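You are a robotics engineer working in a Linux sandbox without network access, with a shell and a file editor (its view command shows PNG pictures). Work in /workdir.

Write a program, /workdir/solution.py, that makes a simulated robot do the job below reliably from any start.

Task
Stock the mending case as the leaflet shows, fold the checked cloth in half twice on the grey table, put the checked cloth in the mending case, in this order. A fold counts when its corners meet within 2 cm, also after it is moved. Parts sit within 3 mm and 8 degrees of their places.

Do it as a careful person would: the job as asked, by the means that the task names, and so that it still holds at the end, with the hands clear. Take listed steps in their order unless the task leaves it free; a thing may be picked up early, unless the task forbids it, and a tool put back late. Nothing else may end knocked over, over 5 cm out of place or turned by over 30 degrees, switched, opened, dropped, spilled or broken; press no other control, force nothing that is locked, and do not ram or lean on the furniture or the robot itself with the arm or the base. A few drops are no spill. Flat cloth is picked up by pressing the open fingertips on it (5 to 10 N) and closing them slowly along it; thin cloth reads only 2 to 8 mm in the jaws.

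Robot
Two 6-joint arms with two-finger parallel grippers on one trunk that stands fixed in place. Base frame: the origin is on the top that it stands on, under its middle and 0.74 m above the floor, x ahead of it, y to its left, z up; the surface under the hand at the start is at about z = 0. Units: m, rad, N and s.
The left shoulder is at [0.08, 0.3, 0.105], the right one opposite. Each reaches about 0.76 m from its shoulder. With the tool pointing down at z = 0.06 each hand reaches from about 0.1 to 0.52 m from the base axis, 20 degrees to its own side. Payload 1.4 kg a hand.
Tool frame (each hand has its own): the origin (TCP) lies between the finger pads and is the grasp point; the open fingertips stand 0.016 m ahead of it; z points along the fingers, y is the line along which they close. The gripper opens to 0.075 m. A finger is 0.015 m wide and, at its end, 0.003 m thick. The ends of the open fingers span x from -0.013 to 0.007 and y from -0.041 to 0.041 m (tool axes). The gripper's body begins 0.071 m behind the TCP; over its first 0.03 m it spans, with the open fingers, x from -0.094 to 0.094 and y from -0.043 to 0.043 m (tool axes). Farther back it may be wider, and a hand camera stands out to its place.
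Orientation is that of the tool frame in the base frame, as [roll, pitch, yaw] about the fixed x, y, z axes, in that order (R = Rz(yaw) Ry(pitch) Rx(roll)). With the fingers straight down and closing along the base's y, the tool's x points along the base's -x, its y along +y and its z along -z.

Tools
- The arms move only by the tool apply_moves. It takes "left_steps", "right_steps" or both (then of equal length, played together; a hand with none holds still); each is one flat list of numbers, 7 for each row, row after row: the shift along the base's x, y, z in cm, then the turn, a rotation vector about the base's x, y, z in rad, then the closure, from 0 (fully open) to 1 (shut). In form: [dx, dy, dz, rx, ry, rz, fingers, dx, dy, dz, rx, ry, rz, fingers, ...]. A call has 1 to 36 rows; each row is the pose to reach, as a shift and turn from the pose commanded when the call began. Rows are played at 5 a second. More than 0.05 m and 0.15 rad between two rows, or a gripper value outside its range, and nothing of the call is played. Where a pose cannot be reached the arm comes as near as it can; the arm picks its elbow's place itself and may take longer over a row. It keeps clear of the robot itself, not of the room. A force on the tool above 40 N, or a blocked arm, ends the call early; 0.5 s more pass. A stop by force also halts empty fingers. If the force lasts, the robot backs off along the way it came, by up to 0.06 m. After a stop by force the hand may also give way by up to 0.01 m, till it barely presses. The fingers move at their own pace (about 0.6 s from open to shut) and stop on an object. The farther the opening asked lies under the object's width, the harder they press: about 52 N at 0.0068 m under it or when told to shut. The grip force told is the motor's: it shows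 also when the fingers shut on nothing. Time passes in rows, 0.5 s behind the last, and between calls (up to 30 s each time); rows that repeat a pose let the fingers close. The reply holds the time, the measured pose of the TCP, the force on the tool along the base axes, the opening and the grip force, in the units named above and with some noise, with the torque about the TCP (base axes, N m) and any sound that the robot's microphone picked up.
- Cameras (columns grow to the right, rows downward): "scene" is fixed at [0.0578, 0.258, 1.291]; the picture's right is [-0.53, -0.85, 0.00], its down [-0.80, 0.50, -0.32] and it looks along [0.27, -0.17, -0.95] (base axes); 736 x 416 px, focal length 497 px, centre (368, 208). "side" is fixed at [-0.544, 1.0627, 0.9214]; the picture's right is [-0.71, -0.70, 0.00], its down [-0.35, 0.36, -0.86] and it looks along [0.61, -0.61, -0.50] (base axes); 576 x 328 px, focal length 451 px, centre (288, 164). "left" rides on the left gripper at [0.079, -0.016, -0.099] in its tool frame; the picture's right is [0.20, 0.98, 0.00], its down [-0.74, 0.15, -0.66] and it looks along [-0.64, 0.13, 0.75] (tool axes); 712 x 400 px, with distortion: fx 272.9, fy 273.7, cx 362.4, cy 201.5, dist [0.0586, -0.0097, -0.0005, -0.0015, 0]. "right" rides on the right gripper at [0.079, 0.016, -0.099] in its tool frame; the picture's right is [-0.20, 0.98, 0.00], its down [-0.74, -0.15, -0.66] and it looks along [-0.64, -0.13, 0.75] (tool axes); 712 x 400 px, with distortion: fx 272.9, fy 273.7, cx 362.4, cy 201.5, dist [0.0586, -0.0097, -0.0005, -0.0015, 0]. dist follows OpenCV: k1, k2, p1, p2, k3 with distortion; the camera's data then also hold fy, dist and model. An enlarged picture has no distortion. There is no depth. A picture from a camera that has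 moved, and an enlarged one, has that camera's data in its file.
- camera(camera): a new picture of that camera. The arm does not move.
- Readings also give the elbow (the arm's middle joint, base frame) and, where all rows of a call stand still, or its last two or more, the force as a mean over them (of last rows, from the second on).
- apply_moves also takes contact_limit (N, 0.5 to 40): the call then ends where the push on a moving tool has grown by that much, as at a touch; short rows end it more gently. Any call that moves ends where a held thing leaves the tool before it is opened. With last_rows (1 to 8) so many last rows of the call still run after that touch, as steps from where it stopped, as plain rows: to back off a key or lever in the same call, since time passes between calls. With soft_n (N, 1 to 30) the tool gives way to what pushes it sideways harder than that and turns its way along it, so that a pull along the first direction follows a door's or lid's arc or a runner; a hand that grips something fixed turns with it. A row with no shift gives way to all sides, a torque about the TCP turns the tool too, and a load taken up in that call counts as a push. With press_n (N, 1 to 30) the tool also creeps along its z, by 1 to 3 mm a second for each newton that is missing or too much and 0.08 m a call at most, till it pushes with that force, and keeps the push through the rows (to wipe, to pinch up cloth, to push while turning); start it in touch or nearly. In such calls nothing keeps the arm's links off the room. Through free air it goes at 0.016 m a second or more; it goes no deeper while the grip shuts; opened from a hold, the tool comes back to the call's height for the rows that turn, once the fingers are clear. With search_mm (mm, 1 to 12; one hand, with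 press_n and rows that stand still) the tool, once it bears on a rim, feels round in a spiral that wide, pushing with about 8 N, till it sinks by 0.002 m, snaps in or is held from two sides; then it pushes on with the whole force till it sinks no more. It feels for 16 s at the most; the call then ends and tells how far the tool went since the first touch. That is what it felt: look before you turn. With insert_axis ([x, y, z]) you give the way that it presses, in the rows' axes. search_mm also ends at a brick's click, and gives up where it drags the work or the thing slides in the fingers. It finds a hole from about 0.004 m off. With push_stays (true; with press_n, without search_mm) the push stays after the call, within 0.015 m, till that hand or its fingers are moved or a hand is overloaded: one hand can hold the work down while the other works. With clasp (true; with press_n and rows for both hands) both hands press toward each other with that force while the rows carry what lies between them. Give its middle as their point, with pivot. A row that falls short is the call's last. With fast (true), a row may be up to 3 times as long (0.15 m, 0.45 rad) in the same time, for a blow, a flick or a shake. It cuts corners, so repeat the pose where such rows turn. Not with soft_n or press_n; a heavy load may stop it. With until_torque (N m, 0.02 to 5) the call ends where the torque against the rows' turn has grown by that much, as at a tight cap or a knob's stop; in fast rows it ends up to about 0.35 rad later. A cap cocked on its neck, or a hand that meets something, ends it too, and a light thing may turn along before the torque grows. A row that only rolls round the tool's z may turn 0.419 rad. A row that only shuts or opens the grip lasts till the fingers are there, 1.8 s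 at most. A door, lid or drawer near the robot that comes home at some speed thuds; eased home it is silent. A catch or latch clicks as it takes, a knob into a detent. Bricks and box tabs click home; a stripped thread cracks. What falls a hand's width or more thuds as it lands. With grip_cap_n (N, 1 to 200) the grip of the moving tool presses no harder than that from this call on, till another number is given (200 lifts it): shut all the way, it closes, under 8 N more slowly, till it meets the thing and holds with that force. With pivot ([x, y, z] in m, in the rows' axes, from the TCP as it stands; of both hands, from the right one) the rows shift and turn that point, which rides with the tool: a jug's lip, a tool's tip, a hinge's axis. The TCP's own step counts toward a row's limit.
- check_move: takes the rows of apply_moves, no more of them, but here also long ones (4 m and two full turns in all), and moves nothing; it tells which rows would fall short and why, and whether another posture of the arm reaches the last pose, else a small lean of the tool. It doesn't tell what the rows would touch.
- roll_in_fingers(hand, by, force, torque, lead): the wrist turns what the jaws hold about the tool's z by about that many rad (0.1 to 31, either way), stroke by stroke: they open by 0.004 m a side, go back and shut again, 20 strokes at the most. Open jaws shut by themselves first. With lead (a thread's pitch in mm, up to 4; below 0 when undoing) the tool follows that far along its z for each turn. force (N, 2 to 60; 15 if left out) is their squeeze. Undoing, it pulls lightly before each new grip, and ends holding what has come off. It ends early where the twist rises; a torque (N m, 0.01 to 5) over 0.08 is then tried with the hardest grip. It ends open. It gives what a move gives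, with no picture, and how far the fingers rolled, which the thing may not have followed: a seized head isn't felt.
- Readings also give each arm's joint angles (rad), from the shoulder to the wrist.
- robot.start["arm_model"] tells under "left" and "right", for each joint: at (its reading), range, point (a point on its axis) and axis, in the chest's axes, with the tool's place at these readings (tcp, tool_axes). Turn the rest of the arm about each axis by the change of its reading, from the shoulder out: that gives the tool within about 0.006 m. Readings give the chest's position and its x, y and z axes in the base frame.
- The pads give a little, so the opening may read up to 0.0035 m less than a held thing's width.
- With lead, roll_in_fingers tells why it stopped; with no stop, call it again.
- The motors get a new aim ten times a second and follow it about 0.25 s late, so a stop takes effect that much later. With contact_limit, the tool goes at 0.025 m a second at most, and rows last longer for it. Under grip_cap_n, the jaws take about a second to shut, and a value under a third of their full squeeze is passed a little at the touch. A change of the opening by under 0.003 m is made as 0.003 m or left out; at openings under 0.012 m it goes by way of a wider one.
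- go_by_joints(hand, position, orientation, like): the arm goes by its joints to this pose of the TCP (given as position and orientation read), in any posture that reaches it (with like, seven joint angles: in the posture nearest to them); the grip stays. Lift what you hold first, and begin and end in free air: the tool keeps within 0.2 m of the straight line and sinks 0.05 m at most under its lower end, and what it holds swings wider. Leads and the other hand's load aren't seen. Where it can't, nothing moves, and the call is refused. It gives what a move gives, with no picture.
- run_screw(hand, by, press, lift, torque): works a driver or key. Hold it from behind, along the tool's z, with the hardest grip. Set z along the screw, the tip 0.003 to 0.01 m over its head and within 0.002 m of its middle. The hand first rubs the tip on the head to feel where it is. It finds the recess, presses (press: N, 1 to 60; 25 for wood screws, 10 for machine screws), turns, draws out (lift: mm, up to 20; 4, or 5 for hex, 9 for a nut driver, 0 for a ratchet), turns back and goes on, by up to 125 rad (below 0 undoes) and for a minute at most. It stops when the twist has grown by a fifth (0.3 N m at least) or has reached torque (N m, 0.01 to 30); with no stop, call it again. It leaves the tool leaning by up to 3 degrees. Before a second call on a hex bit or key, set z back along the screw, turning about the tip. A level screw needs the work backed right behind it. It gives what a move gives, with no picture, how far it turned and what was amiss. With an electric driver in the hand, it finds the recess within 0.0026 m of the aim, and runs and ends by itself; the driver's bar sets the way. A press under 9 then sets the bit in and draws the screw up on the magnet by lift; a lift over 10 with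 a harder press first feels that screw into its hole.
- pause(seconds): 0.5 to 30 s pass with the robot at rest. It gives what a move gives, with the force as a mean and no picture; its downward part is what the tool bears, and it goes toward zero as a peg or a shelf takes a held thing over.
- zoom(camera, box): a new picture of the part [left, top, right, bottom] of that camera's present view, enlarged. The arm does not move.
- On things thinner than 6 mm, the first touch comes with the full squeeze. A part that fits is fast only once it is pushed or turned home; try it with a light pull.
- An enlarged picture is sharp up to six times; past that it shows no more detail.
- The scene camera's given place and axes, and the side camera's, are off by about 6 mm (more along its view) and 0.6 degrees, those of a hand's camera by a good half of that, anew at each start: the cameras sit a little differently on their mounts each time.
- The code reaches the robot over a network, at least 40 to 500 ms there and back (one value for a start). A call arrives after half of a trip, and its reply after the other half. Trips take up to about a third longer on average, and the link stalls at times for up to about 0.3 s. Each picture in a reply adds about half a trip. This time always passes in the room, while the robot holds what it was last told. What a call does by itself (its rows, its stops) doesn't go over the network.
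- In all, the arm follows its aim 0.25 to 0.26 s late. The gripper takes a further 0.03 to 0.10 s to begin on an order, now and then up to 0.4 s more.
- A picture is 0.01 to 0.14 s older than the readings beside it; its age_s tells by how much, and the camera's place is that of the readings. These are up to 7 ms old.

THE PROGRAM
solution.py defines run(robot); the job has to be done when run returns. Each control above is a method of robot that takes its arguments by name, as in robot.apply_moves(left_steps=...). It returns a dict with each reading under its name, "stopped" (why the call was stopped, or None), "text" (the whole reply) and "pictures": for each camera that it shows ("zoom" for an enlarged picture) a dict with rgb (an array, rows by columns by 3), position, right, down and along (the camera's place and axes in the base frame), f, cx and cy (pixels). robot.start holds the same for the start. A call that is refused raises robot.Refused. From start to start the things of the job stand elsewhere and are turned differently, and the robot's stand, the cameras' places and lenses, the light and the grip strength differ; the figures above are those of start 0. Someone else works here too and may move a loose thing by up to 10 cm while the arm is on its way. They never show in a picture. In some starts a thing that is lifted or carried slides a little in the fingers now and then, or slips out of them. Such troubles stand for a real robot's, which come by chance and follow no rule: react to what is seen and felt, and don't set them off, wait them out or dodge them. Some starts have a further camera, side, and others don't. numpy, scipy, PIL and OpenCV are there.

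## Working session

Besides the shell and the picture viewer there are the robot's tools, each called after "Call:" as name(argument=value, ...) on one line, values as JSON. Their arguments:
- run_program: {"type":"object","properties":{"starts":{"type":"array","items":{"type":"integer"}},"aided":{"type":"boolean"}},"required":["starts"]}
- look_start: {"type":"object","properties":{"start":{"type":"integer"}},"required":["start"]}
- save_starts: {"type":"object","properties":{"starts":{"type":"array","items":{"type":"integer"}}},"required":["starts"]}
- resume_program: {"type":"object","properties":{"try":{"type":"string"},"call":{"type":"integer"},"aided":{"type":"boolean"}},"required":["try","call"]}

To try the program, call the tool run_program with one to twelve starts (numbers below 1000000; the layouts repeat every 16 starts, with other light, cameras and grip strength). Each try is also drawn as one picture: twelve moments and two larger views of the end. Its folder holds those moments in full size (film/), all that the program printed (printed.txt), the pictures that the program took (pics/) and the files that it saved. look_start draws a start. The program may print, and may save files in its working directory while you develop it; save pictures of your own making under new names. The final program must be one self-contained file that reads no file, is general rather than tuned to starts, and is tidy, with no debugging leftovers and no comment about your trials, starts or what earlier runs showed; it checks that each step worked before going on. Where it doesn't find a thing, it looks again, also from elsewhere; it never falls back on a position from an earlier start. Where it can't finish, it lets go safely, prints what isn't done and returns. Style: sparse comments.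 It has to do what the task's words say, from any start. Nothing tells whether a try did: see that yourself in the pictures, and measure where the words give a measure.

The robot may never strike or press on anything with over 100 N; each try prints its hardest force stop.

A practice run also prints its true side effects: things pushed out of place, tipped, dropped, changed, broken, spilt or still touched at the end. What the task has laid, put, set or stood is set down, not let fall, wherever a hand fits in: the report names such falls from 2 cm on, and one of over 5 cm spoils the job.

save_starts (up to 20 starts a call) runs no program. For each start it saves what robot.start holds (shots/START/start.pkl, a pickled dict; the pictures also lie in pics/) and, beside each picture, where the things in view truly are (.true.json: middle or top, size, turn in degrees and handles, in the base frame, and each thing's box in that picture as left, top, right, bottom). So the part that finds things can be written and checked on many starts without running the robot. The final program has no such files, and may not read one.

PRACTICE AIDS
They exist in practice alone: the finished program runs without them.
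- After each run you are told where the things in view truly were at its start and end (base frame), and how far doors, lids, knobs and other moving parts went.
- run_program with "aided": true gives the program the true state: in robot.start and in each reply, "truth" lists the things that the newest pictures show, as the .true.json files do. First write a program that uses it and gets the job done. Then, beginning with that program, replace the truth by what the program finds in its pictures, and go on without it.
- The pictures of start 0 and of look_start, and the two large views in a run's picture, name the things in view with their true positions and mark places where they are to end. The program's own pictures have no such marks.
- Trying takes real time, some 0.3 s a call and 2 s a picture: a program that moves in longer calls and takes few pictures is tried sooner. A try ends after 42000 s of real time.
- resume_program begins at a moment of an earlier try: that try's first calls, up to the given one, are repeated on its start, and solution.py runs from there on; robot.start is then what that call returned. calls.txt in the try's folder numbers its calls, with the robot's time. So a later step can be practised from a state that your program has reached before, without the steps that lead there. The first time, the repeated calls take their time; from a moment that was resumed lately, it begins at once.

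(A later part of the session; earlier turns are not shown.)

```bash
cd /workdir && ./ln 2; python3 wv.py "05[78]_start*" 4 470 "who=='stow' or who=='survey'"
```

```text
== 057_start9
beside | @517,18 3:-11,-6,2 2:-2,6,13 1:-2,-4,12 | max 18 0.029 0.27
tip [4.6 -0.5 0.1]
shut | @518,10 3:-11,-7,2 2:-3,3,14 1:-3,-10,13 | max 17 0.03 0.26
GAP 8.7 [13.7 1.4 0.2]
way | @518,10 3:-11,-7,2 2:-2,3,13 1:-2,-10,13 | max 17 0.05 0.25
way | @521,-84 3:-11,-5,2 2:-1,2,14 1:-3,-11,13 | max 17 0.058 0.25
way | @516,-144 3:-10,-8,2 2:2,-7,13 1:2,-19,11 | max 22 0.064 0.24
way | @527,-240 3:-12,-5,-5 2:1,-8,5 1:2,-21,3 | max 22 0.058 0.23
TIGHT r ['<module>', 'run', 'stow', 'carry'] 11 [0.43 -0.41 0.02] own 101 range 0.13
way | @525,-259 3:-11,-10,2 2:1,-12,14 1:2,-27,15 | max 30 0.043 0.24
TIGHT r ['<module>', 'run', 'stow', 'carry'] 9 [0.43 -0.39 0.02] own 108 range 0.16
way | @526,-252 3:-11,-9,2 2:1,-11,14 1:2,-26,15 | max 30 0.038 0.25
TIGHT r ['<module>', 'run', 'stow', 'carry'] 9 [0.43 -0.38 0.02] own 113 range 0.2
way | @526,-243 3:-12,-9,2 2:1,-11,14 1:1,-25,15 | max 29 0.038 0.25
TIGHT r ['<module>', 'run', 'stow', 'carry'] 9 [0.43 -0.37 0.02] own 114 range 0.22
way | @526,-239 3:-11,-3,2 2:2,-5,14 1:2,-19,14 | max 23 0.038 0.24
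TIGHT r ['<module>', 'run', 'stow', 'carry'] 9 [0.43 -0.36 0.02] own 116 range 0.24
way | @526,-237 3:-11,0,2 2:2,-4,14 1:2,-17,14 | max 24 0.038 0.23
laid | @526,-237 3:-11,0,2 2:2,-4,14 1:2,-17,14 | max 24 0.038 0.23
GAP 7.7
TIGHT r ['<module>', 'run', 'stow', 'follow'] 12 [0.44 -0.35 0.02] own 114 range 0.23
sheet [435. -300.] 1.50 [162. 172.] 0.92 | @526,-238 3:-11,-1,2 2:2,-5,15 1:2,-18,15 | max 25 0.033 0.25
== 058_start2
beside | @472,-48 3:-13,-3,2 2:-1,2,11 1:-8,-12,17 | max 22 0.029 0.27
tip [4.8 -1.7 2. ]
shut | @474,-58 3:-12,-3,2 2:3,-5,11 1:-3,-22,17 | max 27 0.029 0.25
GAP 4.2 [17.5 0.2 3.4]
way | @474,-60 3:-13,-3,2 2:2,-5,11 1:-4,-23,17 | max 28 0.044 0.25
way | @478,-135 3:-12,-3,2 2:2,-5,11 1:-4,-23,17 | max 28 0.056 0.24
way | @479,-200 3:-12,-8,2 2:2,-9,11 1:-3,-23,14 | max 27 0.065 0.25
way | @485,-294 3:-13,-7,-4 2:2,-11,2 1:-2,-29,7 | max 29 0.055 0.24
TIGHT r ['<module>', 'run', 'stow', 'carry'] 11 [0.41 -0.44 0.02] own 111 range 0.17
way | @484,-315 3:-13,-10,2 2:2,-14,11 1:-2,-33,17 | max 37 0.041 0.25
TIGHT r ['<module>', 'run', 'stow', 'carry'] 9 [0.4 -0.42 0.02] own 117 range 0.19
way | @484,-310 3:-14,-9,2 2:1,-14,12 1:-3,-32,17 | max 36 0.032 0.26
TIGHT r ['<module>', 'run', 'stow', 'carry'] 9 [0.4 -0.41 0.02] own 119 range 0.24
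way | @485,-300 3:-14,-9,2 2:1,-13,12 1:-3,-31,17 | max 35 0.032 0.25
TIGHT r ['<module>', 'run', 'stow', 'carry'] 9 [0.4 -0.4 0.02] own 119 range 0.26
way | @484,-294 3:-14,-7,2 2:2,-11,12 1:-2,-29,17 | max 33 0.032 0.24
TIGHT r ['<module>', 'run', 'stow', 'carry'] 9 [0.4 -0.39 0.02] own 119 range 0.27
way | @483,-289 3:-15,-1,2 2:1,-5,12 1:-2,-22,17 | max 28 0.033 0.23
laid | @483,-289 3:-15,-1,2 2:1,-5,12 1:-2,-22,17 | max 28 0.033 0.23
GAP 3.9
sheet [408. -335.] 1.50 [167. 168.] 0.92 | @483,-290 3:-15,-2,2 2:1,-6,12 1:-2,-23,17 | max 28 0.033 0.25
pictures 5 views 4
pictures 5 views 4
8
```

View /workdir/v/a.png

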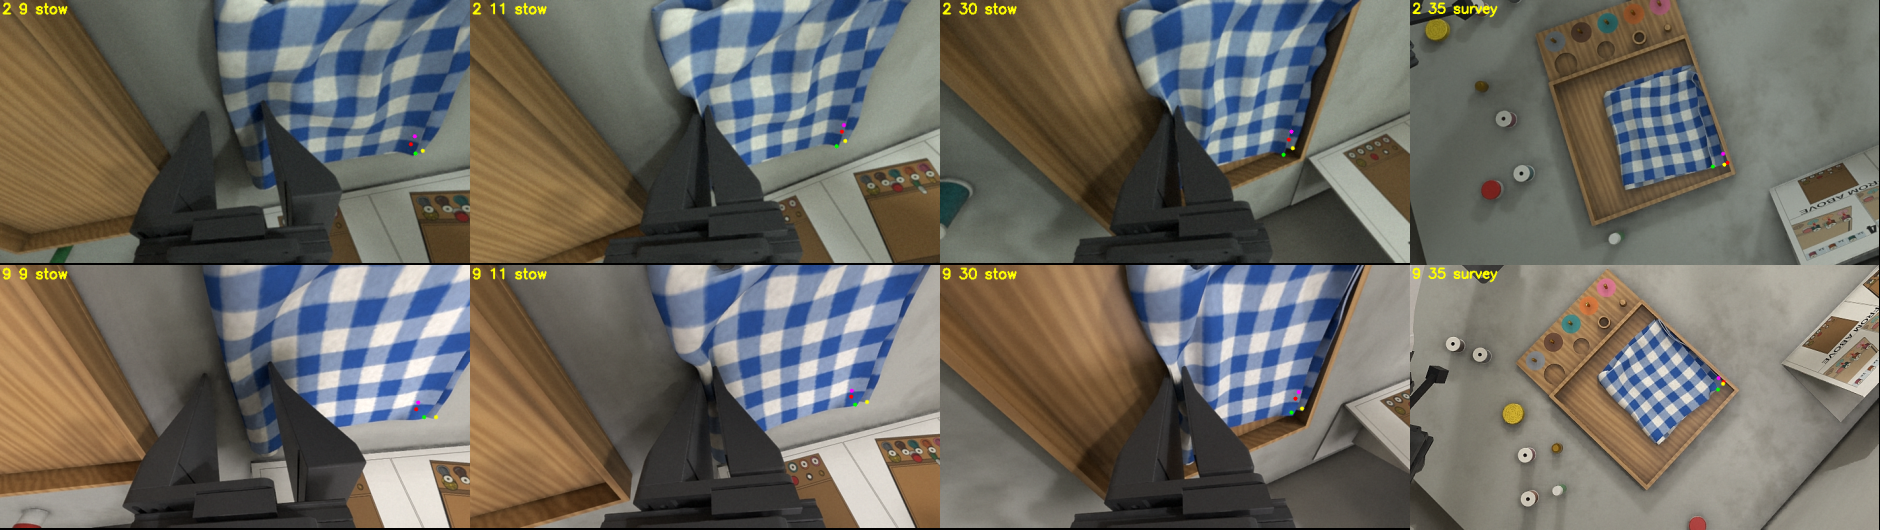

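```bash
cd /workdir
cat > e.py <<'E'
from ed import *
between('7_cloth.py',"T = dict(","\n\n\ndef squeeze","T = dict(hang=.34, short=.02, along=.009, land=(-.018, -.01), side=.005, depth=.028, stretch=0., step=.004, lateral=0., force=9, lead=.004, path=((.19, .045), (.12, .045), (.03, .032), (0, .014), (.045, .012), (.056, .012)))  #D")
between('7_cloth.py',"        self.aim_at_other_end(1)\n","        self.leave()",'''        short = T['short']
        self.aim_at_other_end(1)
        self.go((short + .015, .035))
        self.aim_at_other_end(1)
        self.go((short + .004, .012))
        self.settle(short, .007)
        dev_now(self.rig, 'down')  #D
        self.rig.play({arm: ([self.tool(arm, short - gap, .007, 0, gap) for gap in (0, .01, .02, .02)], [.005, .01, .02, .02])
                       for arm in self.arms})
''')
sub('7_cloth.py',"(self.spacing() - spacing) / 2 * across","((self.spacing() - spacing) / 2 - T['along']) * across")
sub('7_cloth.py','''        for _ in range(2):
            self.stroke(-.014, 1, .055)
''','''        self.stroke(-.014, 1, .055)
        self.insets[self.rig.left] = .014
        self.stroke(-.02, 1, .055)
''')
E
python3 e.py; python3 bx.py x/c10.py;  python3 -u mock.py 0 13 2 | grep -v TIGHT
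```

```text
2114 lines
== 0
15 26s  slide [0.3    0.1698 0.    ] -0.2 left right [0.36 0.33 0.32 0.28] [0.36 0.1  0.28 0.06] expect sheet [300. 170.] 0.00 [340. 340.] 0.93
58 129s  slide [0.28   0.1348 0.    ] 1.5708 left [0.29 0.18 0.22 0.13] expect sheet [270. 165.] 0.00 [166. 333.] 1.00
68 155s  slide [0.28   0.1348 0.    ] 1.5708 left [0.31 0.03 0.49 0.31] expect sheet [363. 268.] 1.57 [166. 333.] 1.00
76 175s  slide [0.28   0.1348 0.    ] 0.0 left [0.35 0.25 0.27 0.11] expect sheet [280. 135.] 1.57 [166. 333.] 1.00
123 287s  slide [0.4443 0.1198 0.    ] -1.5708 left [0.35 0.22 0.49 0.12] expect sheet [444. 120.] -1.57 [166. 166.] 1.00
== 13
16 31s  slide [0.3    0.0743 0.    ] -0.2 left right [0.32 0.17 0.32 0.19] [ 0.32 -0.06  0.28 -0.04] expect sheet [300.  74.] 0.00 [340. 340.] 0.93
59 136s  slide [0.28   0.0393 0.    ] 1.5708 left [ 0.32  0.23  0.15 -0.03] expect sheet [261.  -5.] 1.57 [166. 333.] 1.00
67 153s  slide [0.28   0.0393 0.    ] 0.0 left [0.27 0.03 0.29 0.07] expect sheet [280.  39.] 1.57 [166. 333.] 1.00
113 262s  slide [ 0.3969 -0.0413  0.    ] -1.5708 left [ 0.37  0.11  0.43 -0.05] expect sheet [397. -41.] -1.57 [166. 166.] 1.00
== 2
15 26s  slide [0.3    0.0378 0.    ] -0.2 left right [0.32 0.11 0.32 0.15] [ 0.32 -0.12  0.28 -0.07] expect sheet [300.  38.] 0.00 [340. 340.] 0.93
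56 129s  slide [0.28   0.0028 0.    ] 1.5708 left [ 0.29  0.22  0.12 -0.06] expect sheet [248. -16.] 1.57 [166. 333.] 1.00
66 148s  slide [0.28   0.0028 0.    ] 0.0 right [0.28 0.01 0.32 0.02] expect sheet [280.   3.] 1.57 [166. 333.] 1.00
110 255s  slide [ 0.3984 -0.1076  0.    ] -1.5708 right [ 0.4   0.05  0.4  -0.15] expect sheet [ 398. -108.] -1.57 [166. 166.] 1.00
```

Call:
run_program(starts=[45,9,13,29,2,6], aided=true)

```text
start 45: the program ran to its end; ended at 323 s after 191 calls; force stops 0; side effects: none; picture: runs/059_start45/film.png
truly, at the start (base frame, m): cotton spool middle [0.056, -0.473, 0.017], turned -27.0 degrees; cotton spool middle [0.288, -0.62, 0.017], turned 107.0 degrees; cotton spool middle [0.468, -0.498, 0.017], turned 150.0 degrees; cotton spool middle [0.14, -0.47, 0.017], turned 128.0 degrees; cotton spool middle [0.198, -0.545, 0.017], turned -156.0 degrees; pin pot middle [0.396, -0.567, 0.013], turned 113.0 degrees; thimble middle [0.585, -0.343, 0.011], turned 150.0 degrees; needle tube middle [0.487, -0.581, 0.031], turned -117.0 degrees; tape measure middle [0.256, -0.475, 0.008], turned 70.0 degrees; checked cloth middle [0.334, 0.066, 0.001], its own corners [[0.168, 0.244, 0.002], [0.159, -0.089, 0.001], [0.491, -0.105, 0.001], [0.5, 0.229, 0.001]], 100% lying open; grey table top [0.298, -0.07, 0.0], turned -90.0 degrees; mending case top [0.391, -0.292, 0.005], turned -90.0 degrees; mending kit leaflet middle [0.613, 0.055, 0.143], turned -87.0 degrees
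truly, at the end (base frame, m): cotton spool middle [0.056, -0.473, 0.017], turned -27.0 degrees; cotton spool middle [0.288, -0.62, 0.017], turned 107.0 degrees; cotton spool middle [0.468, -0.498, 0.017], turned 150.0 degrees; cotton spool middle [0.14, -0.47, 0.017], turned 128.0 degrees; cotton spool middle [0.198, -0.545, 0.017], turned -156.0 degrees; pin pot middle [0.396, -0.567, 0.013], turned 113.0 degrees; thimble middle [0.585, -0.343, 0.011], turned 150.0 degrees; needle tube middle [0.487, -0.581, 0.031], turned -117.0 degrees; tape measure middle [0.256, -0.475, 0.008], turned 70.0 degrees; checked cloth middle [0.392, -0.262, 0.01], its own corners [[0.466, -0.182, 0.006], [0.47, -0.192, 0.021], [0.48, -0.184, 0.013], [0.454, -0.182, 0.008]], 26% lying open; grey table top [0.298, -0.07, 0.0], turned -90.0 degrees; mending case top [0.391, -0.292, 0.005], turned -90.0 degrees; mending kit leaflet middle [0.613, 0.055, 0.143], turned -87.0 degrees

start 9: the program ran to its end; ended at 346 s after 183 calls; force stops 0; side effects: none; picture: runs/059_start9/film.png
truly, at the start (base frame, m): cotton spool middle [0.367, -0.557, 0.017], turned -92.0 degrees; cotton spool middle [0.422, -0.606, 0.017], turned 103.0 degrees; cotton spool middle [0.454, -0.67, 0.017], turned 170.0 degrees; cotton spool middle [0.14, -0.508, 0.017], turned 2.0 degrees; cotton spool middle [0.188, -0.489, 0.017], turned 12.0 degrees; pin pot middle [0.661, -0.443, 0.013], turned 84.0 degrees; thimble middle [0.395, -0.515, 0.011], turned 91.0 degrees; needle tube middle [0.45, -0.559, 0.031], turned -173.0 degrees; tape measure middle [0.298, -0.525, 0.008], turned -175.0 degrees; checked cloth middle [0.336, 0.042, 0.001], its own corners [[0.105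, 0.118, 0.002], [0.256, -0.179, 0.001], [0.555, -0.034, 0.001], [0.404, 0.264, 0.001]], 100% lying open; grey table top [0.348, -0.12, 0.0], turned -90.0 degrees; mending case top [0.441, -0.342, 0.005], turned -90.0 degrees; mending kit leaflet middle [0.66, 0.069, 0.143], turned -92.0 degrees; mending case middle [0.398, -0.342, 0.017], turned -90.0 degrees
truly, at the end (base frame, m): cotton spool middle [0.367, -0.557, 0.017], turned -92.0 degrees; cotton spool middle [0.422, -0.606, 0.017], turned 103.0 degrees; cotton spool middle [0.454, -0.67, 0.017], turned 170.0 degrees; cotton spool middle [0.14, -0.508, 0.017], turned 2.0 degrees; cotton spool middle [0.188, -0.489, 0.017], turned 12.0 degrees; pin pot middle [0.661, -0.443, 0.013], turned 84.0 degrees; thimble middle [0.395, -0.515, 0.011], turned 91.0 degrees; needle tube middle [0.45, -0.559, 0.031], turned -173.0 degrees; tape measure middle [0.298, -0.525, 0.008], turned -175.0 degrees; checked cloth middle [0.442, -0.308, 0.011], its own corners [[0.526, -0.232, 0.006], [0.517, -0.243, 0.018], [0.529, -0.234, 0.016], [0.512, -0.232, 0.008]], 25% lying open; grey table top [0.348, -0.12, 0.0], turned -90.0 degrees; mending case top [0.441, -0.342, 0.005], turned -90.0 degrees; mending case middle [0.398, -0.342, 0.017], turned -90.0 degrees

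start 13: the program ran to its end; ended at 334 s after 190 calls; force stops 0; side effects: none; picture: runs/059_start13/film.png
truly, at the start (base frame, m): cotton spool middle [0.056, -0.473, 0.017], turned -27.0 degrees; cotton spool middle [0.288, -0.62, 0.017], turned 107.0 degrees; cotton spool middle [0.468, -0.498, 0.017], turned 150.0 degrees; cotton spool middle [0.14, -0.47, 0.017], turned 128.0 degrees; cotton spool middle [0.198, -0.545, 0.017], turned -156.0 degrees; pin pot middle [0.396, -0.567, 0.013], turned 113.0 degrees; thimble middle [0.585, -0.343, 0.011], turned 150.0 degrees; needle tube middle [0.487, -0.581, 0.031], turned -117.0 degrees; tape measure middle [0.256, -0.475, 0.008], turned 70.0 degrees; checked cloth middle [0.334, 0.066, 0.001], its own corners [[0.168, 0.244, 0.002], [0.159, -0.089, 0.001], [0.491, -0.105, 0.001], [0.5, 0.229, 0.001]], 100% lying open; grey table top [0.298, -0.07, 0.0], turned -90.0 degrees; mending case top [0.391, -0.292, 0.005], turned -90.0 degrees; mending kit leaflet middle [0.613, 0.055, 0.143], turned -87.0 degrees
truly, at the end (base frame, m): cotton spool middle [0.056, -0.473, 0.017], turned -27.0 degrees; cotton spool middle [0.288, -0.62, 0.017], turned 107.0 degrees; cotton spool middle [0.468, -0.498, 0.017], turned 150.0 degrees; cotton spool middle [0.14, -0.47, 0.017], turned 128.0 degrees; cotton spool middle [0.198, -0.545, 0.017], turned -156.0 degrees; pin pot middle [0.396, -0.567, 0.013], turned 113.0 degrees; thimble middle [0.585, -0.343, 0.011], turned 150.0 degrees; needle tube middle [0.487, -0.581, 0.031], turned -117.0 degrees; tape measure middle [0.256, -0.475, 0.008], turned 70.0 degrees; checked cloth middle [0.381, -0.26, 0.01], its own corners [[0.45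, -0.182, 0.006], [0.449, -0.186, 0.018], [0.461, -0.182, 0.023], [0.45, -0.186, 0.008]], 27% lying open; grey table top [0.298, -0.07, 0.0], turned -90.0 degrees; mending case top [0.391, -0.292, 0.005], turned -90.0 degrees

start 29: the program ran to its end; ended at 339 s after 195 calls; force stops 0; side effects: none; picture: runs/059_start29/film.png
truly, at the start (base frame, m): cotton spool middle [0.056, -0.473, 0.017], turned -27.0 degrees; cotton spool middle [0.288, -0.62, 0.017], turned 107.0 degrees; cotton spool middle [0.468, -0.498, 0.017], turned 150.0 degrees; cotton spool middle [0.14, -0.47, 0.017], turned 128.0 degrees; cotton spool middle [0.198, -0.545, 0.017], turned -156.0 degrees; pin pot middle [0.396, -0.567, 0.013], turned 113.0 degrees; thimble middle [0.585, -0.343, 0.011], turned 150.0 degrees; needle tube middle [0.487, -0.581, 0.031], turned -117.0 degrees; tape measure middle [0.256, -0.475, 0.008], turned 70.0 degrees; checked cloth middle [0.334, 0.066, 0.001], its own corners [[0.168, 0.244, 0.002], [0.159, -0.089, 0.001], [0.491, -0.105, 0.001], [0.5, 0.229, 0.001]], 100% lying open; grey table top [0.298, -0.07, 0.0], turned -90.0 degrees; mending case top [0.391, -0.292, 0.005], turned -90.0 degrees; mending kit leaflet middle [0.613, 0.055, 0.143], turned -87.0 degrees
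truly, at the end (base frame, m): cotton spool middle [0.056, -0.473, 0.017], turned -27.0 degrees; cotton spool middle [0.288, -0.62, 0.017], turned 107.0 degrees; cotton spool middle [0.468, -0.498, 0.017], turned 150.0 degrees; cotton spool middle [0.14, -0.47, 0.017], turned 128.0 degrees; cotton spool middle [0.198, -0.545, 0.017], turned -156.0 degrees; pin pot middle [0.396, -0.567, 0.013], turned 113.0 degrees; thimble middle [0.585, -0.343, 0.011], turned 150.0 degrees; needle tube middle [0.487, -0.581, 0.031], turned -117.0 degrees; tape measure middle [0.256, -0.475, 0.008], turned 70.0 degrees; checked cloth middle [0.387, -0.26, 0.011], its own corners [[0.466, -0.182, 0.006], [0.46, -0.196, 0.024], [0.469, -0.186, 0.018], [0.447, -0.182, 0.008]], 25% lying open; grey table top [0.298, -0.07, 0.0], turned -90.0 degrees; mending case top [0.391, -0.292, 0.005], turned -90.0 degrees

start 2: the program ran to its end; ended at 282 s after 175 calls; force stops 0; side effects: none; picture: runs/059_start2/film.png
truly, at the start (base frame, m): cotton spool middle [0.306, -0.59, 0.017], turned 42.0 degrees; cotton spool middle [0.118, -0.582, 0.017], turned -128.0 degrees; cotton spool middle [0.396, -0.587, 0.017], turned -150.0 degrees; cotton spool middle [-0.015, -0.398, 0.017], turned 23.0 degrees; cotton spool middle [0.114, -0.524, 0.017], turned 66.0 degrees; pin pot middle [0.403, -0.642, 0.013], turned 72.0 degrees; thimble middle [0.24, -0.616, 0.011], turned 137.0 degrees; needle tube middle [0.537, -0.478, 0.031], turned -17.0 degrees; tape measure middle [0.127, -0.659, 0.008], turned 171.0 degrees; checked cloth middle [0.277, -0.04, 0.001], its own corners [[0.059, 0.07, 0.002], [0.166, -0.246, 0.001], [0.483, -0.146, 0.001], [0.377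, 0.17, 0.001]], 100% lying open; grey table top [0.298, -0.17, 0.0], turned -90.0 degrees; mending case top [0.391, -0.392, 0.005], turned -90.0 degrees; mending case middle [0.348, -0.392, 0.017], turned -90.0 degrees; mending kit leaflet middle [0.613, -0.023, 0.143], turned -88.0 degrees
truly, at the end (base frame, m): cotton spool middle [0.306, -0.59, 0.017], turned 42.0 degrees; cotton spool middle [0.118, -0.582, 0.017], turned -128.0 degrees; cotton spool middle [0.396, -0.587, 0.017], turned -150.0 degrees; cotton spool middle [-0.015, -0.398, 0.017], turned 23.0 degrees; cotton spool middle [0.114, -0.524, 0.017], turned 66.0 degrees; pin pot middle [0.403, -0.642, 0.013], turned 72.0 degrees; thimble middle [0.24, -0.616, 0.011], turned 137.0 degrees; needle tube middle [0.537, -0.478, 0.031], turned -17.0 degrees; tape measure middle [0.127, -0.659, 0.008], turned 171.0 degrees; checked cloth middle [0.394, -0.357, 0.01], its own corners [[0.477, -0.282, 0.006], [0.473, -0.292, 0.021], [0.491, -0.286, 0.012], [0.46, -0.282, 0.008]], 27% lying open; grey table top [0.298, -0.17, 0.0], turned -90.0 degrees; mending case top [0.391, -0.392, 0.005], turned -90.0 degrees; mending case middle [0.348, -0.392, 0.017], turned -90.0 degrees

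start 6: the program ran to its end; ended at 354 s after 218 calls; force stops 0; side effects: none; picture: runs/059_start6/film.png
truly, at the start (base frame, m): cotton spool middle [0.381, -0.362, 0.017], turned -148.0 degrees; cotton spool middle [0.199, -0.219, 0.017], turned 176.0 degrees; cotton spool middle [0.358, -0.48, 0.017], turned -150.0 degrees; cotton spool middle [0.137, -0.377, 0.017], turned 28.0 degrees; cotton spool middle [0.444, -0.449, 0.017], turned 179.0 degrees; pin pot middle [0.237, -0.303, 0.013], turned 19.0 degrees; thimble middle [0.129, -0.243, 0.011], turned -41.0 degrees; needle tube middle [0.496, -0.3, 0.031], turned -67.0 degrees; tape measure middle [0.555, -0.318, 0.008], turned -37.0 degrees; checked cloth middle [0.4, 0.235, 0.001], its own corners [[0.222, 0.401, 0.002], [0.237, 0.067, 0.001], [0.569, 0.076, 0.001], [0.554, 0.409, 0.001]], 100% lying open; grey table top [0.348, 0.08, 0.0], turned -90.0 degrees; mending case top [0.441, -0.142, 0.005], turned -90.0 degrees; mending case middle [0.398, -0.142, 0.017], turned -90.0 degrees; mending kit leaflet middle [0.666, 0.253, 0.143], turned -89.0 degrees
truly, at the end (base frame, m): cotton spool middle [0.381, -0.362, 0.017], turned -148.0 degrees; cotton spool middle [0.199, -0.219, 0.017], turned 176.0 degrees; cotton spool middle [0.358, -0.48, 0.017], turned -150.0 degrees; cotton spool middle [0.137, -0.377, 0.017], turned 28.0 degrees; pin pot middle [0.237, -0.303, 0.013], turned 19.0 degrees; thimble middle [0.129, -0.243, 0.011], turned -41.0 degrees; needle tube middle [0.496, -0.3, 0.031], turned -67.0 degrees; tape measure middle [0.555, -0.318, 0.008], turned -37.0 degrees; checked cloth middle [0.441, -0.108, 0.011], its own corners [[0.533, -0.035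, 0.006], [0.521, -0.046, 0.022], [0.53, -0.033, 0.02], [0.515, -0.033, 0.007]], 26% lying open; grey table top [0.348, 0.08, 0.0], turned -90.0 degrees; mending case top [0.441, -0.142, 0.005], turned -90.0 degrees
```

```bash
cd /workdir && ./cg2 059 ready1 . | grep -Ev "^guess|^found|^slide|now pressed|now shut|now aimed|now hang|now trail|splays|TIGHT|^. pinch|^. aim|^tip|^laid|held l3" | awk '/^way/{w++; if(w%7!=5 && w%7!=6) next} {print}' | cut -c1-150
```

```text
== 2
GAP 2.2 2.5
now down 453,256,1 433,-77,2 422,-67,8 416,257,13 | 416,246,8 424,-49,10
sheet [365. 92.] 1.55 [339. 170.] 0.93 | 03:-25,2 z1,5 12:2,10 z2,5 | max 25 0.017 0.52
sheet [274. -8.] 1.53 [171. 338.] 0.92 | 03:-3,-26 z1,5 12:-10,2 z2,4 | max 26 0.016 0.52
GAP 3.4 3.1
held l1:15,3,8 l2:22,10,2 gaps 3.4 3.1
now down 235,98,1 262,102,11 266,111,14 234,79,2 | 260,84,14 270,-5,15
now open 234,98,1 256,106,18 233,117,13 234,81,2 | 270,89,40 277,-9,38
now open 246,97,1 252,99,17 242,113,7 245,81,2 | 254,85,33 267,-4,36
now open 256,99,1 263,93,17 254,114,7 255,82,2 | 257,100,30 273,-7,33
sheet [341. 31.] 0.08 [168. 182.] 0.89 | @252,74 3:-1,-16,1 2:-1,16,6 1:7,-6,16 | max 32 0.031 0.26
sheet [399. -99.] 1.54 [167. 183.] 0.90 | @469,-48 3:-15,2,1 2:17,-1,6 1:-7,-7,16 | max 32 0.031 0.26
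beside | @469,-48 3:-15,2,1 2:17,-1,6 1:-6,-7,17 | max 32 0.029 0.27
shut | @468,-54 3:-16,2,1 2:16,-3,6 1:-7,-9,16 | max 32 0.032 0.25
GAP 3.4 [20.8 3.6 4.9]
way | @473,-309 3:-18,-1,2 2:14,-7,7 1:-5,-16,16 | max 32 0.043 0.26
way | @474,-286 3:-18,0,2 2:13,-6,6 1:-6,-12,15 | max 31 0.043 0.25
GAP 3.1
sheet [404. -333.] 1.50 [162. 183.] 0.90 | @475,-286 3:-17,0,2 2:14,-4,6 1:-4,-10,15 | max 31 0.036 0.27
== 6
GAP 2.7 2.5
now down 470,376,1 434,44,1 418,54,9 429,378,9 | 429,365,7 419,70,10
sheet [373. 206.] 1.50 [355. 168.] 0.88 | 03:-29,3 z1,4 12:-5,9 z2,4 | max 29 0.017 0.52
sheet [288. 179.] 1.47 [355. 170.] 0.88 | 03:-30,4 z1,4 12:-4,9 z2,4 | max 30 0.017 0.52
sheet [379. 287.] 1.45 [198. 345.] 0.78 | 03:-8,-29 z1,4 12:-10,5 z2,1 | max 30 0.034 0.48
sheet [286. 143.] 1.48 [188. 347.] 0.83 | 03:-6,-30 z1,4 12:-9,5 z2,1 | max 30 0.03 0.49
GAP 4.3 2.5
held l1:8,1,18 l2:16,1,7 gaps 4.0 2.5
now down 246,248,1 271,232,9 271,245,11 244,223,4 | 269,228,15 260,128,13
now open 246,248,1 264,237,20 256,250,15 243,228,2 | 278,228,42 268,125,33
now open 256,248,1 260,232,16 254,249,12 254,228,2 | 262,227,36 255,126,26
now open 267,247,1 272,236,15 264,247,12 266,228,2 | 267,239,34 262,128,28
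sheet [350. 153.] 1.54 [187. 181.] 0.88 | @272,238 3:-1,-19,1 2:-3,0,11 1:5,-11,14 | max 21 0.029 0.27
sheet [451. 114.] 0.04 [179. 183.] 0.91 | @532,200 3:-19,1,1 2:0,3,11 1:-11,-6,15 | max 21 0.029 0.27
beside | @532,200 3:-19,1,1 2:0,3,11 1:-11,-6,16 | max 21 0.03 0.27
shut | @532,190 3:-19,1,1 2:-1,4,10 1:-10,-11,16 | max 21 0.032 0.26
GAP 1.8 [14.9 3.7 -0.6]
way | @525,-60 3:-19,2,1 2:-4,6,11 1:-12,-12,16 | max 23 0.04 0.26
way | @525,-39 3:-18,2,1 2:-3,5,12 1:-12,-11,16 | max 22 0.037 0.25
GAP 1.8
sheet [438. -142.] 1.56 [160. 177.] 0.88 | @525,-37 3:-18,2,1 2:-3,2,14 1:-12,-11,16 | max 22 0.038 0.26
== 9
GAP 2.7 2.7
held l0:13,40,48 l3:11,1,11 r1:32,-32,50 r2:15,-0,12 gaps 2.7 2.7
now down 446,260,1 436,-73,1 420,-64,11 410,260,11 | 409,248,8 420,-48,9
sheet [362. 94.] 0.00 [170. 339.] 0.94 | 03:-23,1 z1,3 12:-1,9 z2,5 | max 23 0.019 0.53
sheet [280. -9.] 1.51 [171. 336.] 0.91 | 03:-1,-23 z1,3 12:-9,0 z2,5 | max 23 0.016 0.51
sheet [272. 12.] 1.56 [170. 336.] 0.92 | 03:0,-24 z1,3 12:-9,0 z2,5 | max 24 0.017 0.52
GAP 4.1 3.9
held l1:9,3,9 l2:16,11,8 gaps 3.7 3.7
now down 236,111,1 261,108,14 269,117,14 238,95,2 | 259,98,13 273,1,14
now open 235,111,1 257,113,19 238,124,13 237,96,2 | 270,103,41 282,-1,38
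now open 246,111,1 250,110,11 243,124,9 248,97,3 | 253,96,33 268,-2,30
now open 256,111,1 261,107,13 252,123,9 259,97,3 | 253,113,32 279,-0,30
sheet [345. 53.] 0.17 [172. 184.] 0.89 | @264,104 3:3,-14,2 2:-4,12,8 1:5,-4,12 | max 27 0.03 0.28
sheet [432. -64.] 0.09 [182. 170.] 0.92 | @506,13 3:-13,-2,2 2:12,3,9 1:-4,-4,10 | max 26 0.029 0.28
beside | @506,13 3:-13,-2,2 2:12,3,9 1:-4,-5,10 | max 26 0.028 0.28
shut | @505,8 3:-13,-2,2 2:12,2,9 1:-2,-7,10 | max 26 0.03 0.27
GAP 10.0 [13.3 0.9 0.5]
way | @520,-251 3:-13,-1,2 2:4,-5,10 1:-9,-17,11 | max 22 0.038 0.26
way | @520,-234 3:-13,0,2 2:3,0,11 1:-9,-10,12 | max 18 0.033 0.24
GAP 8.7
sheet [434. -305.] 1.55 [163. 174.] 0.90 | @521,-235 3:-14,0,2 2:3,-2,10 1:-9,-11,12 | max 18 0.04 0.25
== 13
GAP 2.8 2.8
now down 459,286,1 430,-47,2 419,-35,9 419,290,10 | 417,277,7 418,-18,10
sheet [367. 123.] 1.53 [343. 169.] 0.91 | 03:-28,5 z1,4 12:3,12 z2,4 | max 28 0.017 0.52
sheet [269. 9.] 1.53 [172. 338.] 0.91 | 03:-4,-28 z1,4 12:-12,3 z2,4 | max 28 0.016 0.52
sheet [274. 31.] 0.01 [340. 171.] 0.92 | 03:-3,-29 z1,4 12:-12,2 z2,4 | max 29 0.016 0.51
GAP 2.8 3.2
held l1:15,2,11 l2:14,-1,-15 gaps 3.0 2.8
now down 234,119,1 259,117,9 244,131,25 248,119,2 | 257,103,14 267,11,15
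now open 234,119,1 253,116,14 225,135,9 248,121,2 | 268,106,41 276,9,36
now open 245,119,1 257,114,17 235,136,4 259,121,3 | 253,101,36 263,5,31
now open 253,118,1 263,121,14 244,137,2 268,120,2 | 254,117,34 269,9,31
sheet [338. 58.] 0.11 [183. 180.] 0.90 | @252,134 3:15,2,1 2:-9,19,1 1:10,3,13 | max 29 0.036 0.28
sheet [413. -30.] 0.02 [181. 180.] 0.89 | @480,52 3:2,-15,1 2:20,7,1 1:2,-10,13 | max 28 0.036 0.28
beside | @480,52 3:2,-15,1 2:20,7,1 1:2,-10,13 | max 28 0.036 0.29
shut | @478,47 3:3,-15,1 2:18,7,2 1:1,-13,13 | max 28 0.041 0.28
GAP 5.6 [15.8 -2.2 1.3]
way | @454,-210 3:1,-15,2 2:11,4,10 1:-1,-17,13 | max 24 0.046 0.26
way | @452,-185 3:1,-6,2 2:12,0,17 1:-1,-5,12 | max 20 0.044 0.26
GAP 3.2
sheet [389. -276.] 0.04 [177. 158.] 0.90 | @452,-184 3:0,-4,2 2:11,0,17 1:-1,-4,12 | max 20 0.04 0.27
== 29
GAP 2.6 2.7
now down 458,302,1 434,-30,1 422,-20,8 418,305,13 | 421,293,8 421,-4,9
sheet [367. 140.] 1.54 [340. 172.] 0.92 | 03:-25,4 z1,3 12:1,10 z1,5 | max 25 0.018 0.52
sheet [277. 30.] 1.51 [172. 338.] 0.90 | 03:-4,-25 z1,3 12:-10,1 z1,4 | max 25 0.016 0.51
GAP 3.2 3.6
held l1:13,-0,8 l2:10,1,-18 gaps 3.2 3.6
now down 236,136,1 264,137,12 256,150,32 238,116,2 | 267,121,14 276,26,14
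now open 236,136,1 260,141,20 236,147,10 237,119,2 | 276,124,41 284,24,37
now open 247,138,1 254,131,16 248,146,10 248,122,2 | 260,120,32 275,24,32
now open 257,138,1 266,136,16 258,148,9 257,122,2 | 258,137,32 278,26,34
sheet [347. 74.] 0.15 [172. 180.] 0.90 | @257,126 3:0,-16,1 2:0,10,8 1:9,-2,15 | max 26 0.029 0.27
sheet [391. -18.] 0.85 [180. 171.] 0.90 | @379,78 3:-11,-11,1 2:7,6,8 1:4,-9,15 | max 25 0.029 0.28
sheet [436. -26.] 0.05 [180. 170.] 0.92 | @504,45 3:-15,1,1 2:10,-1,8 1:-2,-11,17 | max 26 0.029 0.27
sheet [404. -22.] 0.05 [182. 170.] 0.91 | @470,50 3:-16,1,1 2:9,0,8 1:-1,-10,17 | max 25 0.029 0.28
beside | @470,50 3:-16,1,1 2:10,0,8 1:-1,-10,17 | max 26 0.029 0.28
shut | @470,42 3:-16,0,1 2:10,-1,8 1:0,-13,17 | max 26 0.044 0.25
GAP 8.1 [18.6 1. 1.3]
way | @458,-201 3:-16,0,3 2:4,-11,10 1:-5,-24,17 | max 29 0.05 0.25
way | @460,-186 3:-19,0,2 2:4,-3,13 1:-5,-12,18 | max 25 0.044 0.24
GAP 7.7
sheet [385. -249.] 1.54 [161. 174.] 0.92 | @460,-186 3:-19,0,2 2:3,-4,12 1:-6,-14,18 | max 24 0.036 0.25
== 45
GAP 2.7 2.7
now down 453,287,1 433,-45,2 420,-35,8 415,289,10 | 415,278,8 418,-18,8
sheet [366. 122.] 1.55 [343. 169.] 0.92 | 03:-26,3 z1,2 12:0,10 z1,4 | max 26 0.018 0.51
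sheet [267. 11.] 1.53 [174. 341.] 0.92 | 03:-3,-27 z1,2 12:-10,1 z1,4 | max 27 0.016 0.52
sheet [273. 31.] 1.56 [173. 340.] 0.92 | 03:-3,-26 z1,2 12:-10,1 z1,4 | max 26 0.016 0.52
GAP 3.4 8.3
held l1:14,1,8 l2:16,-1,-13 gaps 3.4 8.3
now down 237,139,1 262,139,11 253,152,25 239,123,2 | 263,122,14 265,26,11
now open 237,139,1 277,137,23 270,148,36 239,123,2 | 273,125,41 276,25,36
now open 250,142,1 256,144,17 248,154,10 251,128,3 | 256,122,35 264,26,31
now open 257,145,1 261,146,15 257,160,7 255,134,2 | 259,134,35 271,30,31
sheet [319. 57.] 1.37 [181. 174.] 0.91 | @264,152 3:-2,-11,1 2:0,15,6 1:4,1,14 | max 26 0.028 0.28
sheet [383. -29.] 0.11 [181. 176.] 0.90 | @455,64 3:-12,-1,1 2:14,5,6 1:3,-6,14 | max 27 0.028 0.28
beside | @455,64 3:-12,-1,1 2:14,5,6 1:3,-6,14 | max 27 0.029 0.27
shut | @457,56 3:-11,-2,1 2:15,4,6 1:4,-8,14 | max 27 0.036 0.26
GAP 5.0 [20.4 -2.9 0.8]
way | @467,-215 3:-12,-2,2 2:14,-4,7 1:3,-14,15 | max 26 0.048 0.25
way | @468,-188 3:-12,-1,2 2:14,-2,6 1:4,-12,14 | max 26 0.044 0.25
GAP 2.9
sheet [384. -277.] 1.57 [160. 180.] 0.94 | @468,-185 3:-12,0,2 2:14,-2,7 1:4,-10,15 | max 26 0.032 0.26
```

```bash
cd /workdir
cat > e.py <<'E'
from ed import *
sub('7_cloth.py',"short=.02, along=.009, land=(-.018, -.01), side=.005","short=.028, along=.001, land=(-.016, -.008), side=.002")
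sub('7_cloth.py',"(.045, .012), (.056, .012)","(.056, .012), (.064, .012)")
sub('7_cloth.py','''        self.go((short + .015, .035))
        self.aim_at_other_end(1)
        self.go((short + .004, .012))
''','''        self.go((short + .02, .035), (short + .004, .012))
''')
sub('7_cloth.py','''                       for arm in self.arms})
        self.leave()
''','''                       for arm in self.arms})
        self.go((short - .015, .035, 0, .02), step=.008)
        dev_now(self.rig, 'open')  #D
        self.go(*[(short - .007, .035)] * 2, opening=0)
        self.settle(short - .007, .022)
        self.rig.play({arm: ([arm.pressing(self.tool(arm, short - .014 + height / 3, height), force) for height, force in
                              ((.016, 0), (.012, 1), (.008, 2), (.004, 3), (.002, 4), (.002, 4), (.002, 0), (.01, 0))], None) for arm in self.arms})
        dev_now(self.rig, 'flat')  #D
        self.leave()
''')
E
python3 e.py; python3 bx.py x/c10.py;  python3 -u mock.py 13 | grep -v -E "TIGHT|slide"
cat > cs <<'E'
#!/bin/bash
./cg2 $1 ${2:-ready1} . | grep -Ev "^guess|^found|^slide|now pressed|now shut|now aimed|now hang|now trail|splays|TIGHT|^. pinch|^. aim|^tip|^laid|held l[03]|^beside" | awk '/^way/{w++; if(w%7!=5 && w%7!=6) next} /^sheet/{if(p==1) next; p=1} !/^sheet/{p=0} {print}' | sed 's/^sheet .*\] \([01]\.[0-9]*\) |/sheet \1/' | cut -c1-150
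E
chmod +x cs
```

```text
2119 lines
== 13
```

Call:
run_program(starts=[45,9,13,29,2], aided=true)

```text
start 45: the program ran to its end; ended at 334 s after 192 calls; force stops 0; side effects: none; picture: runs/060_start45/film.png
truly, at the start (base frame, m): cotton spool middle [0.056, -0.473, 0.017], turned -27.0 degrees; cotton spool middle [0.288, -0.62, 0.017], turned 107.0 degrees; cotton spool middle [0.468, -0.498, 0.017], turned 150.0 degrees; cotton spool middle [0.14, -0.47, 0.017], turned 128.0 degrees; cotton spool middle [0.198, -0.545, 0.017], turned -156.0 degrees; pin pot middle [0.396, -0.567, 0.013], turned 113.0 degrees; thimble middle [0.585, -0.343, 0.011], turned 150.0 degrees; needle tube middle [0.487, -0.581, 0.031], turned -117.0 degrees; tape measure middle [0.256, -0.475, 0.008], turned 70.0 degrees; checked cloth middle [0.334, 0.066, 0.001], its own corners [[0.168, 0.244, 0.002], [0.159, -0.089, 0.001], [0.491, -0.105, 0.001], [0.5, 0.229, 0.001]], 100% lying open; grey table top [0.298, -0.07, 0.0], turned -90.0 degrees; mending case top [0.391, -0.292, 0.005], turned -90.0 degrees; mending kit leaflet middle [0.613, 0.055, 0.143], turned -87.0 degrees
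truly, at the end (base frame, m): cotton spool middle [0.056, -0.473, 0.017], turned -27.0 degrees; cotton spool middle [0.288, -0.62, 0.017], turned 107.0 degrees; cotton spool middle [0.468, -0.498, 0.017], turned 150.0 degrees; cotton spool middle [0.14, -0.47, 0.017], turned 128.0 degrees; cotton spool middle [0.198, -0.545, 0.017], turned -156.0 degrees; pin pot middle [0.396, -0.567, 0.013], turned 113.0 degrees; thimble middle [0.585, -0.343, 0.011], turned 150.0 degrees; needle tube middle [0.487, -0.581, 0.031], turned -117.0 degrees; tape measure middle [0.256, -0.475, 0.008], turned 70.0 degrees; checked cloth middle [0.398, -0.261, 0.01], its own corners [[0.484, -0.182, 0.006], [0.487, -0.202, 0.02], [0.483, -0.186, 0.016], [0.465, -0.184, 0.008]], 26% lying open; grey table top [0.298, -0.07, 0.0], turned -90.0 degrees; mending case top [0.391, -0.292, 0.005], turned -90.0 degrees; mending kit leaflet middle [0.613, 0.055, 0.143], turned -87.0 degrees

start 9: the program ran to its end; ended at 358 s after 185 calls; force stops 0; side effects: none; picture: runs/060_start9/film.png
truly, at the start (base frame, m): cotton spool middle [0.367, -0.557, 0.017], turned -92.0 degrees; cotton spool middle [0.422, -0.606, 0.017], turned 103.0 degrees; cotton spool middle [0.454, -0.67, 0.017], turned 170.0 degrees; cotton spool middle [0.14, -0.508, 0.017], turned 2.0 degrees; cotton spool middle [0.188, -0.489, 0.017], turned 12.0 degrees; pin pot middle [0.661, -0.443, 0.013], turned 84.0 degrees; thimble middle [0.395, -0.515, 0.011], turned 91.0 degrees; needle tube middle [0.45, -0.559, 0.031], turned -173.0 degrees; tape measure middle [0.298, -0.525, 0.008], turned -175.0 degrees; checked cloth middle [0.336, 0.042, 0.001], its own corners [[0.105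, 0.118, 0.002], [0.256, -0.179, 0.001], [0.555, -0.034, 0.001], [0.404, 0.264, 0.001]], 100% lying open; grey table top [0.348, -0.12, 0.0], turned -90.0 degrees; mending case top [0.441, -0.342, 0.005], turned -90.0 degrees; mending kit leaflet middle [0.66, 0.069, 0.143], turned -92.0 degrees; mending case middle [0.398, -0.342, 0.017], turned -90.0 degrees
truly, at the end (base frame, m): cotton spool middle [0.367, -0.557, 0.017], turned -92.0 degrees; cotton spool middle [0.422, -0.606, 0.017], turned 103.0 degrees; cotton spool middle [0.454, -0.67, 0.017], turned 170.0 degrees; cotton spool middle [0.14, -0.508, 0.017], turned 2.0 degrees; cotton spool middle [0.188, -0.489, 0.017], turned 12.0 degrees; pin pot middle [0.661, -0.443, 0.013], turned 84.0 degrees; thimble middle [0.395, -0.515, 0.011], turned 91.0 degrees; needle tube middle [0.45, -0.559, 0.031], turned -173.0 degrees; tape measure middle [0.298, -0.525, 0.008], turned -175.0 degrees; checked cloth middle [0.443, -0.311, 0.01], its own corners [[0.528, -0.232, 0.006], [0.529, -0.242, 0.022], [0.513, -0.233, 0.027], [0.508, -0.235, 0.008]], 26% lying open; grey table top [0.348, -0.12, 0.0], turned -90.0 degrees; mending case top [0.441, -0.342, 0.005], turned -90.0 degrees; mending case middle [0.398, -0.342, 0.017], turned -90.0 degrees

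start 13: the program ran to its end; ended at 363 s after 203 calls; force stops 0; side effects: none; picture: runs/060_start13/film.png
truly, at the start (base frame, m): cotton spool middle [0.056, -0.473, 0.017], turned -27.0 degrees; cotton spool middle [0.288, -0.62, 0.017], turned 107.0 degrees; cotton spool middle [0.468, -0.498, 0.017], turned 150.0 degrees; cotton spool middle [0.14, -0.47, 0.017], turned 128.0 degrees; cotton spool middle [0.198, -0.545, 0.017], turned -156.0 degrees; pin pot middle [0.396, -0.567, 0.013], turned 113.0 degrees; thimble middle [0.585, -0.343, 0.011], turned 150.0 degrees; needle tube middle [0.487, -0.581, 0.031], turned -117.0 degrees; tape measure middle [0.256, -0.475, 0.008], turned 70.0 degrees; checked cloth middle [0.334, 0.066, 0.001], its own corners [[0.168, 0.244, 0.002], [0.159, -0.089, 0.001], [0.491, -0.105, 0.001], [0.5, 0.229, 0.001]], 100% lying open; grey table top [0.298, -0.07, 0.0], turned -90.0 degrees; mending case top [0.391, -0.292, 0.005], turned -90.0 degrees; mending kit leaflet middle [0.613, 0.055, 0.143], turned -87.0 degrees
truly, at the end (base frame, m): cotton spool middle [0.056, -0.473, 0.017], turned -27.0 degrees; cotton spool middle [0.288, -0.62, 0.017], turned 107.0 degrees; cotton spool middle [0.468, -0.498, 0.017], turned 150.0 degrees; cotton spool middle [0.14, -0.47, 0.017], turned 128.0 degrees; cotton spool middle [0.198, -0.545, 0.017], turned -156.0 degrees; pin pot middle [0.396, -0.567, 0.013], turned 113.0 degrees; thimble middle [0.585, -0.343, 0.011], turned 150.0 degrees; needle tube middle [0.487, -0.581, 0.031], turned -117.0 degrees; tape measure middle [0.256, -0.475, 0.008], turned 70.0 degrees; checked cloth middle [0.377, -0.257, 0.011], its own corners [[0.46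, -0.182, 0.006], [0.449, -0.181, 0.027], [0.451, -0.183, 0.022], [0.439, -0.182, 0.007]], 25% lying open; grey table top [0.298, -0.07, 0.0], turned -90.0 degrees; mending case top [0.391, -0.292, 0.005], turned -90.0 degrees

start 29: the program ran to its end; ended at 333 s after 188 calls; force stops 0; side effects: none; picture: runs/060_start29/film.png
truly, at the start (base frame, m): cotton spool middle [0.056, -0.473, 0.017], turned -27.0 degrees; cotton spool middle [0.288, -0.62, 0.017], turned 107.0 degrees; cotton spool middle [0.468, -0.498, 0.017], turned 150.0 degrees; cotton spool middle [0.14, -0.47, 0.017], turned 128.0 degrees; cotton spool middle [0.198, -0.545, 0.017], turned -156.0 degrees; pin pot middle [0.396, -0.567, 0.013], turned 113.0 degrees; thimble middle [0.585, -0.343, 0.011], turned 150.0 degrees; needle tube middle [0.487, -0.581, 0.031], turned -117.0 degrees; tape measure middle [0.256, -0.475, 0.008], turned 70.0 degrees; checked cloth middle [0.334, 0.066, 0.001], its own corners [[0.168, 0.244, 0.002], [0.159, -0.089, 0.001], [0.491, -0.105, 0.001], [0.5, 0.229, 0.001]], 100% lying open; grey table top [0.298, -0.07, 0.0], turned -90.0 degrees; mending case top [0.391, -0.292, 0.005], turned -90.0 degrees; mending kit leaflet middle [0.613, 0.055, 0.143], turned -87.0 degrees
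truly, at the end (base frame, m): cotton spool middle [0.056, -0.473, 0.017], turned -27.0 degrees; cotton spool middle [0.288, -0.62, 0.017], turned 107.0 degrees; cotton spool middle [0.468, -0.498, 0.017], turned 150.0 degrees; cotton spool middle [0.14, -0.47, 0.017], turned 128.0 degrees; cotton spool middle [0.198, -0.545, 0.017], turned -156.0 degrees; pin pot middle [0.396, -0.567, 0.013], turned 113.0 degrees; thimble middle [0.585, -0.343, 0.011], turned 150.0 degrees; needle tube middle [0.487, -0.581, 0.031], turned -117.0 degrees; tape measure middle [0.256, -0.475, 0.008], turned 70.0 degrees; checked cloth middle [0.385, -0.255, 0.011], its own corners [[0.467, -0.182, 0.006], [0.46, -0.185, 0.017], [0.453, -0.182, 0.023], [0.461, -0.191, 0.008]], 24% lying open; grey table top [0.298, -0.07, 0.0], turned -90.0 degrees; mending case top [0.391, -0.292, 0.005], turned -90.0 degrees

start 2: the program ran to its end; ended at 308 s after 186 calls; force stops 0; side effects: none; picture: runs/060_start2/film.png
truly, at the start (base frame, m): cotton spool middle [0.306, -0.59, 0.017], turned 42.0 degrees; cotton spool middle [0.118, -0.582, 0.017], turned -128.0 degrees; cotton spool middle [0.396, -0.587, 0.017], turned -150.0 degrees; cotton spool middle [-0.015, -0.398, 0.017], turned 23.0 degrees; cotton spool middle [0.114, -0.524, 0.017], turned 66.0 degrees; pin pot middle [0.403, -0.642, 0.013], turned 72.0 degrees; thimble middle [0.24, -0.616, 0.011], turned 137.0 degrees; needle tube middle [0.537, -0.478, 0.031], turned -17.0 degrees; tape measure middle [0.127, -0.659, 0.008], turned 171.0 degrees; checked cloth middle [0.277, -0.04, 0.001], its own corners [[0.059, 0.07, 0.002], [0.166, -0.246, 0.001], [0.483, -0.146, 0.001], [0.377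, 0.17, 0.001]], 100% lying open; grey table top [0.298, -0.17, 0.0], turned -90.0 degrees; mending case top [0.391, -0.392, 0.005], turned -90.0 degrees; mending case middle [0.348, -0.392, 0.017], turned -90.0 degrees; mending kit leaflet middle [0.613, -0.023, 0.143], turned -88.0 degrees
truly, at the end (base frame, m): cotton spool middle [0.306, -0.59, 0.017], turned 42.0 degrees; cotton spool middle [0.118, -0.582, 0.017], turned -128.0 degrees; cotton spool middle [0.396, -0.587, 0.017], turned -150.0 degrees; cotton spool middle [-0.015, -0.398, 0.017], turned 23.0 degrees; cotton spool middle [0.114, -0.524, 0.017], turned 66.0 degrees; pin pot middle [0.403, -0.642, 0.013], turned 72.0 degrees; thimble middle [0.24, -0.616, 0.011], turned 137.0 degrees; needle tube middle [0.537, -0.478, 0.031], turned -17.0 degrees; tape measure middle [0.127, -0.659, 0.008], turned 171.0 degrees; checked cloth middle [0.399, -0.358, 0.011], its own corners [[0.487, -0.282, 0.006], [0.482, -0.297, 0.022], [0.483, -0.288, 0.022], [0.475, -0.289, 0.008]], 24% lying open; grey table top [0.298, -0.17, 0.0], turned -90.0 degrees; mending case top [0.391, -0.392, 0.005], turned -90.0 degrees; mending case middle [0.348, -0.392, 0.017], turned -90.0 degrees
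```

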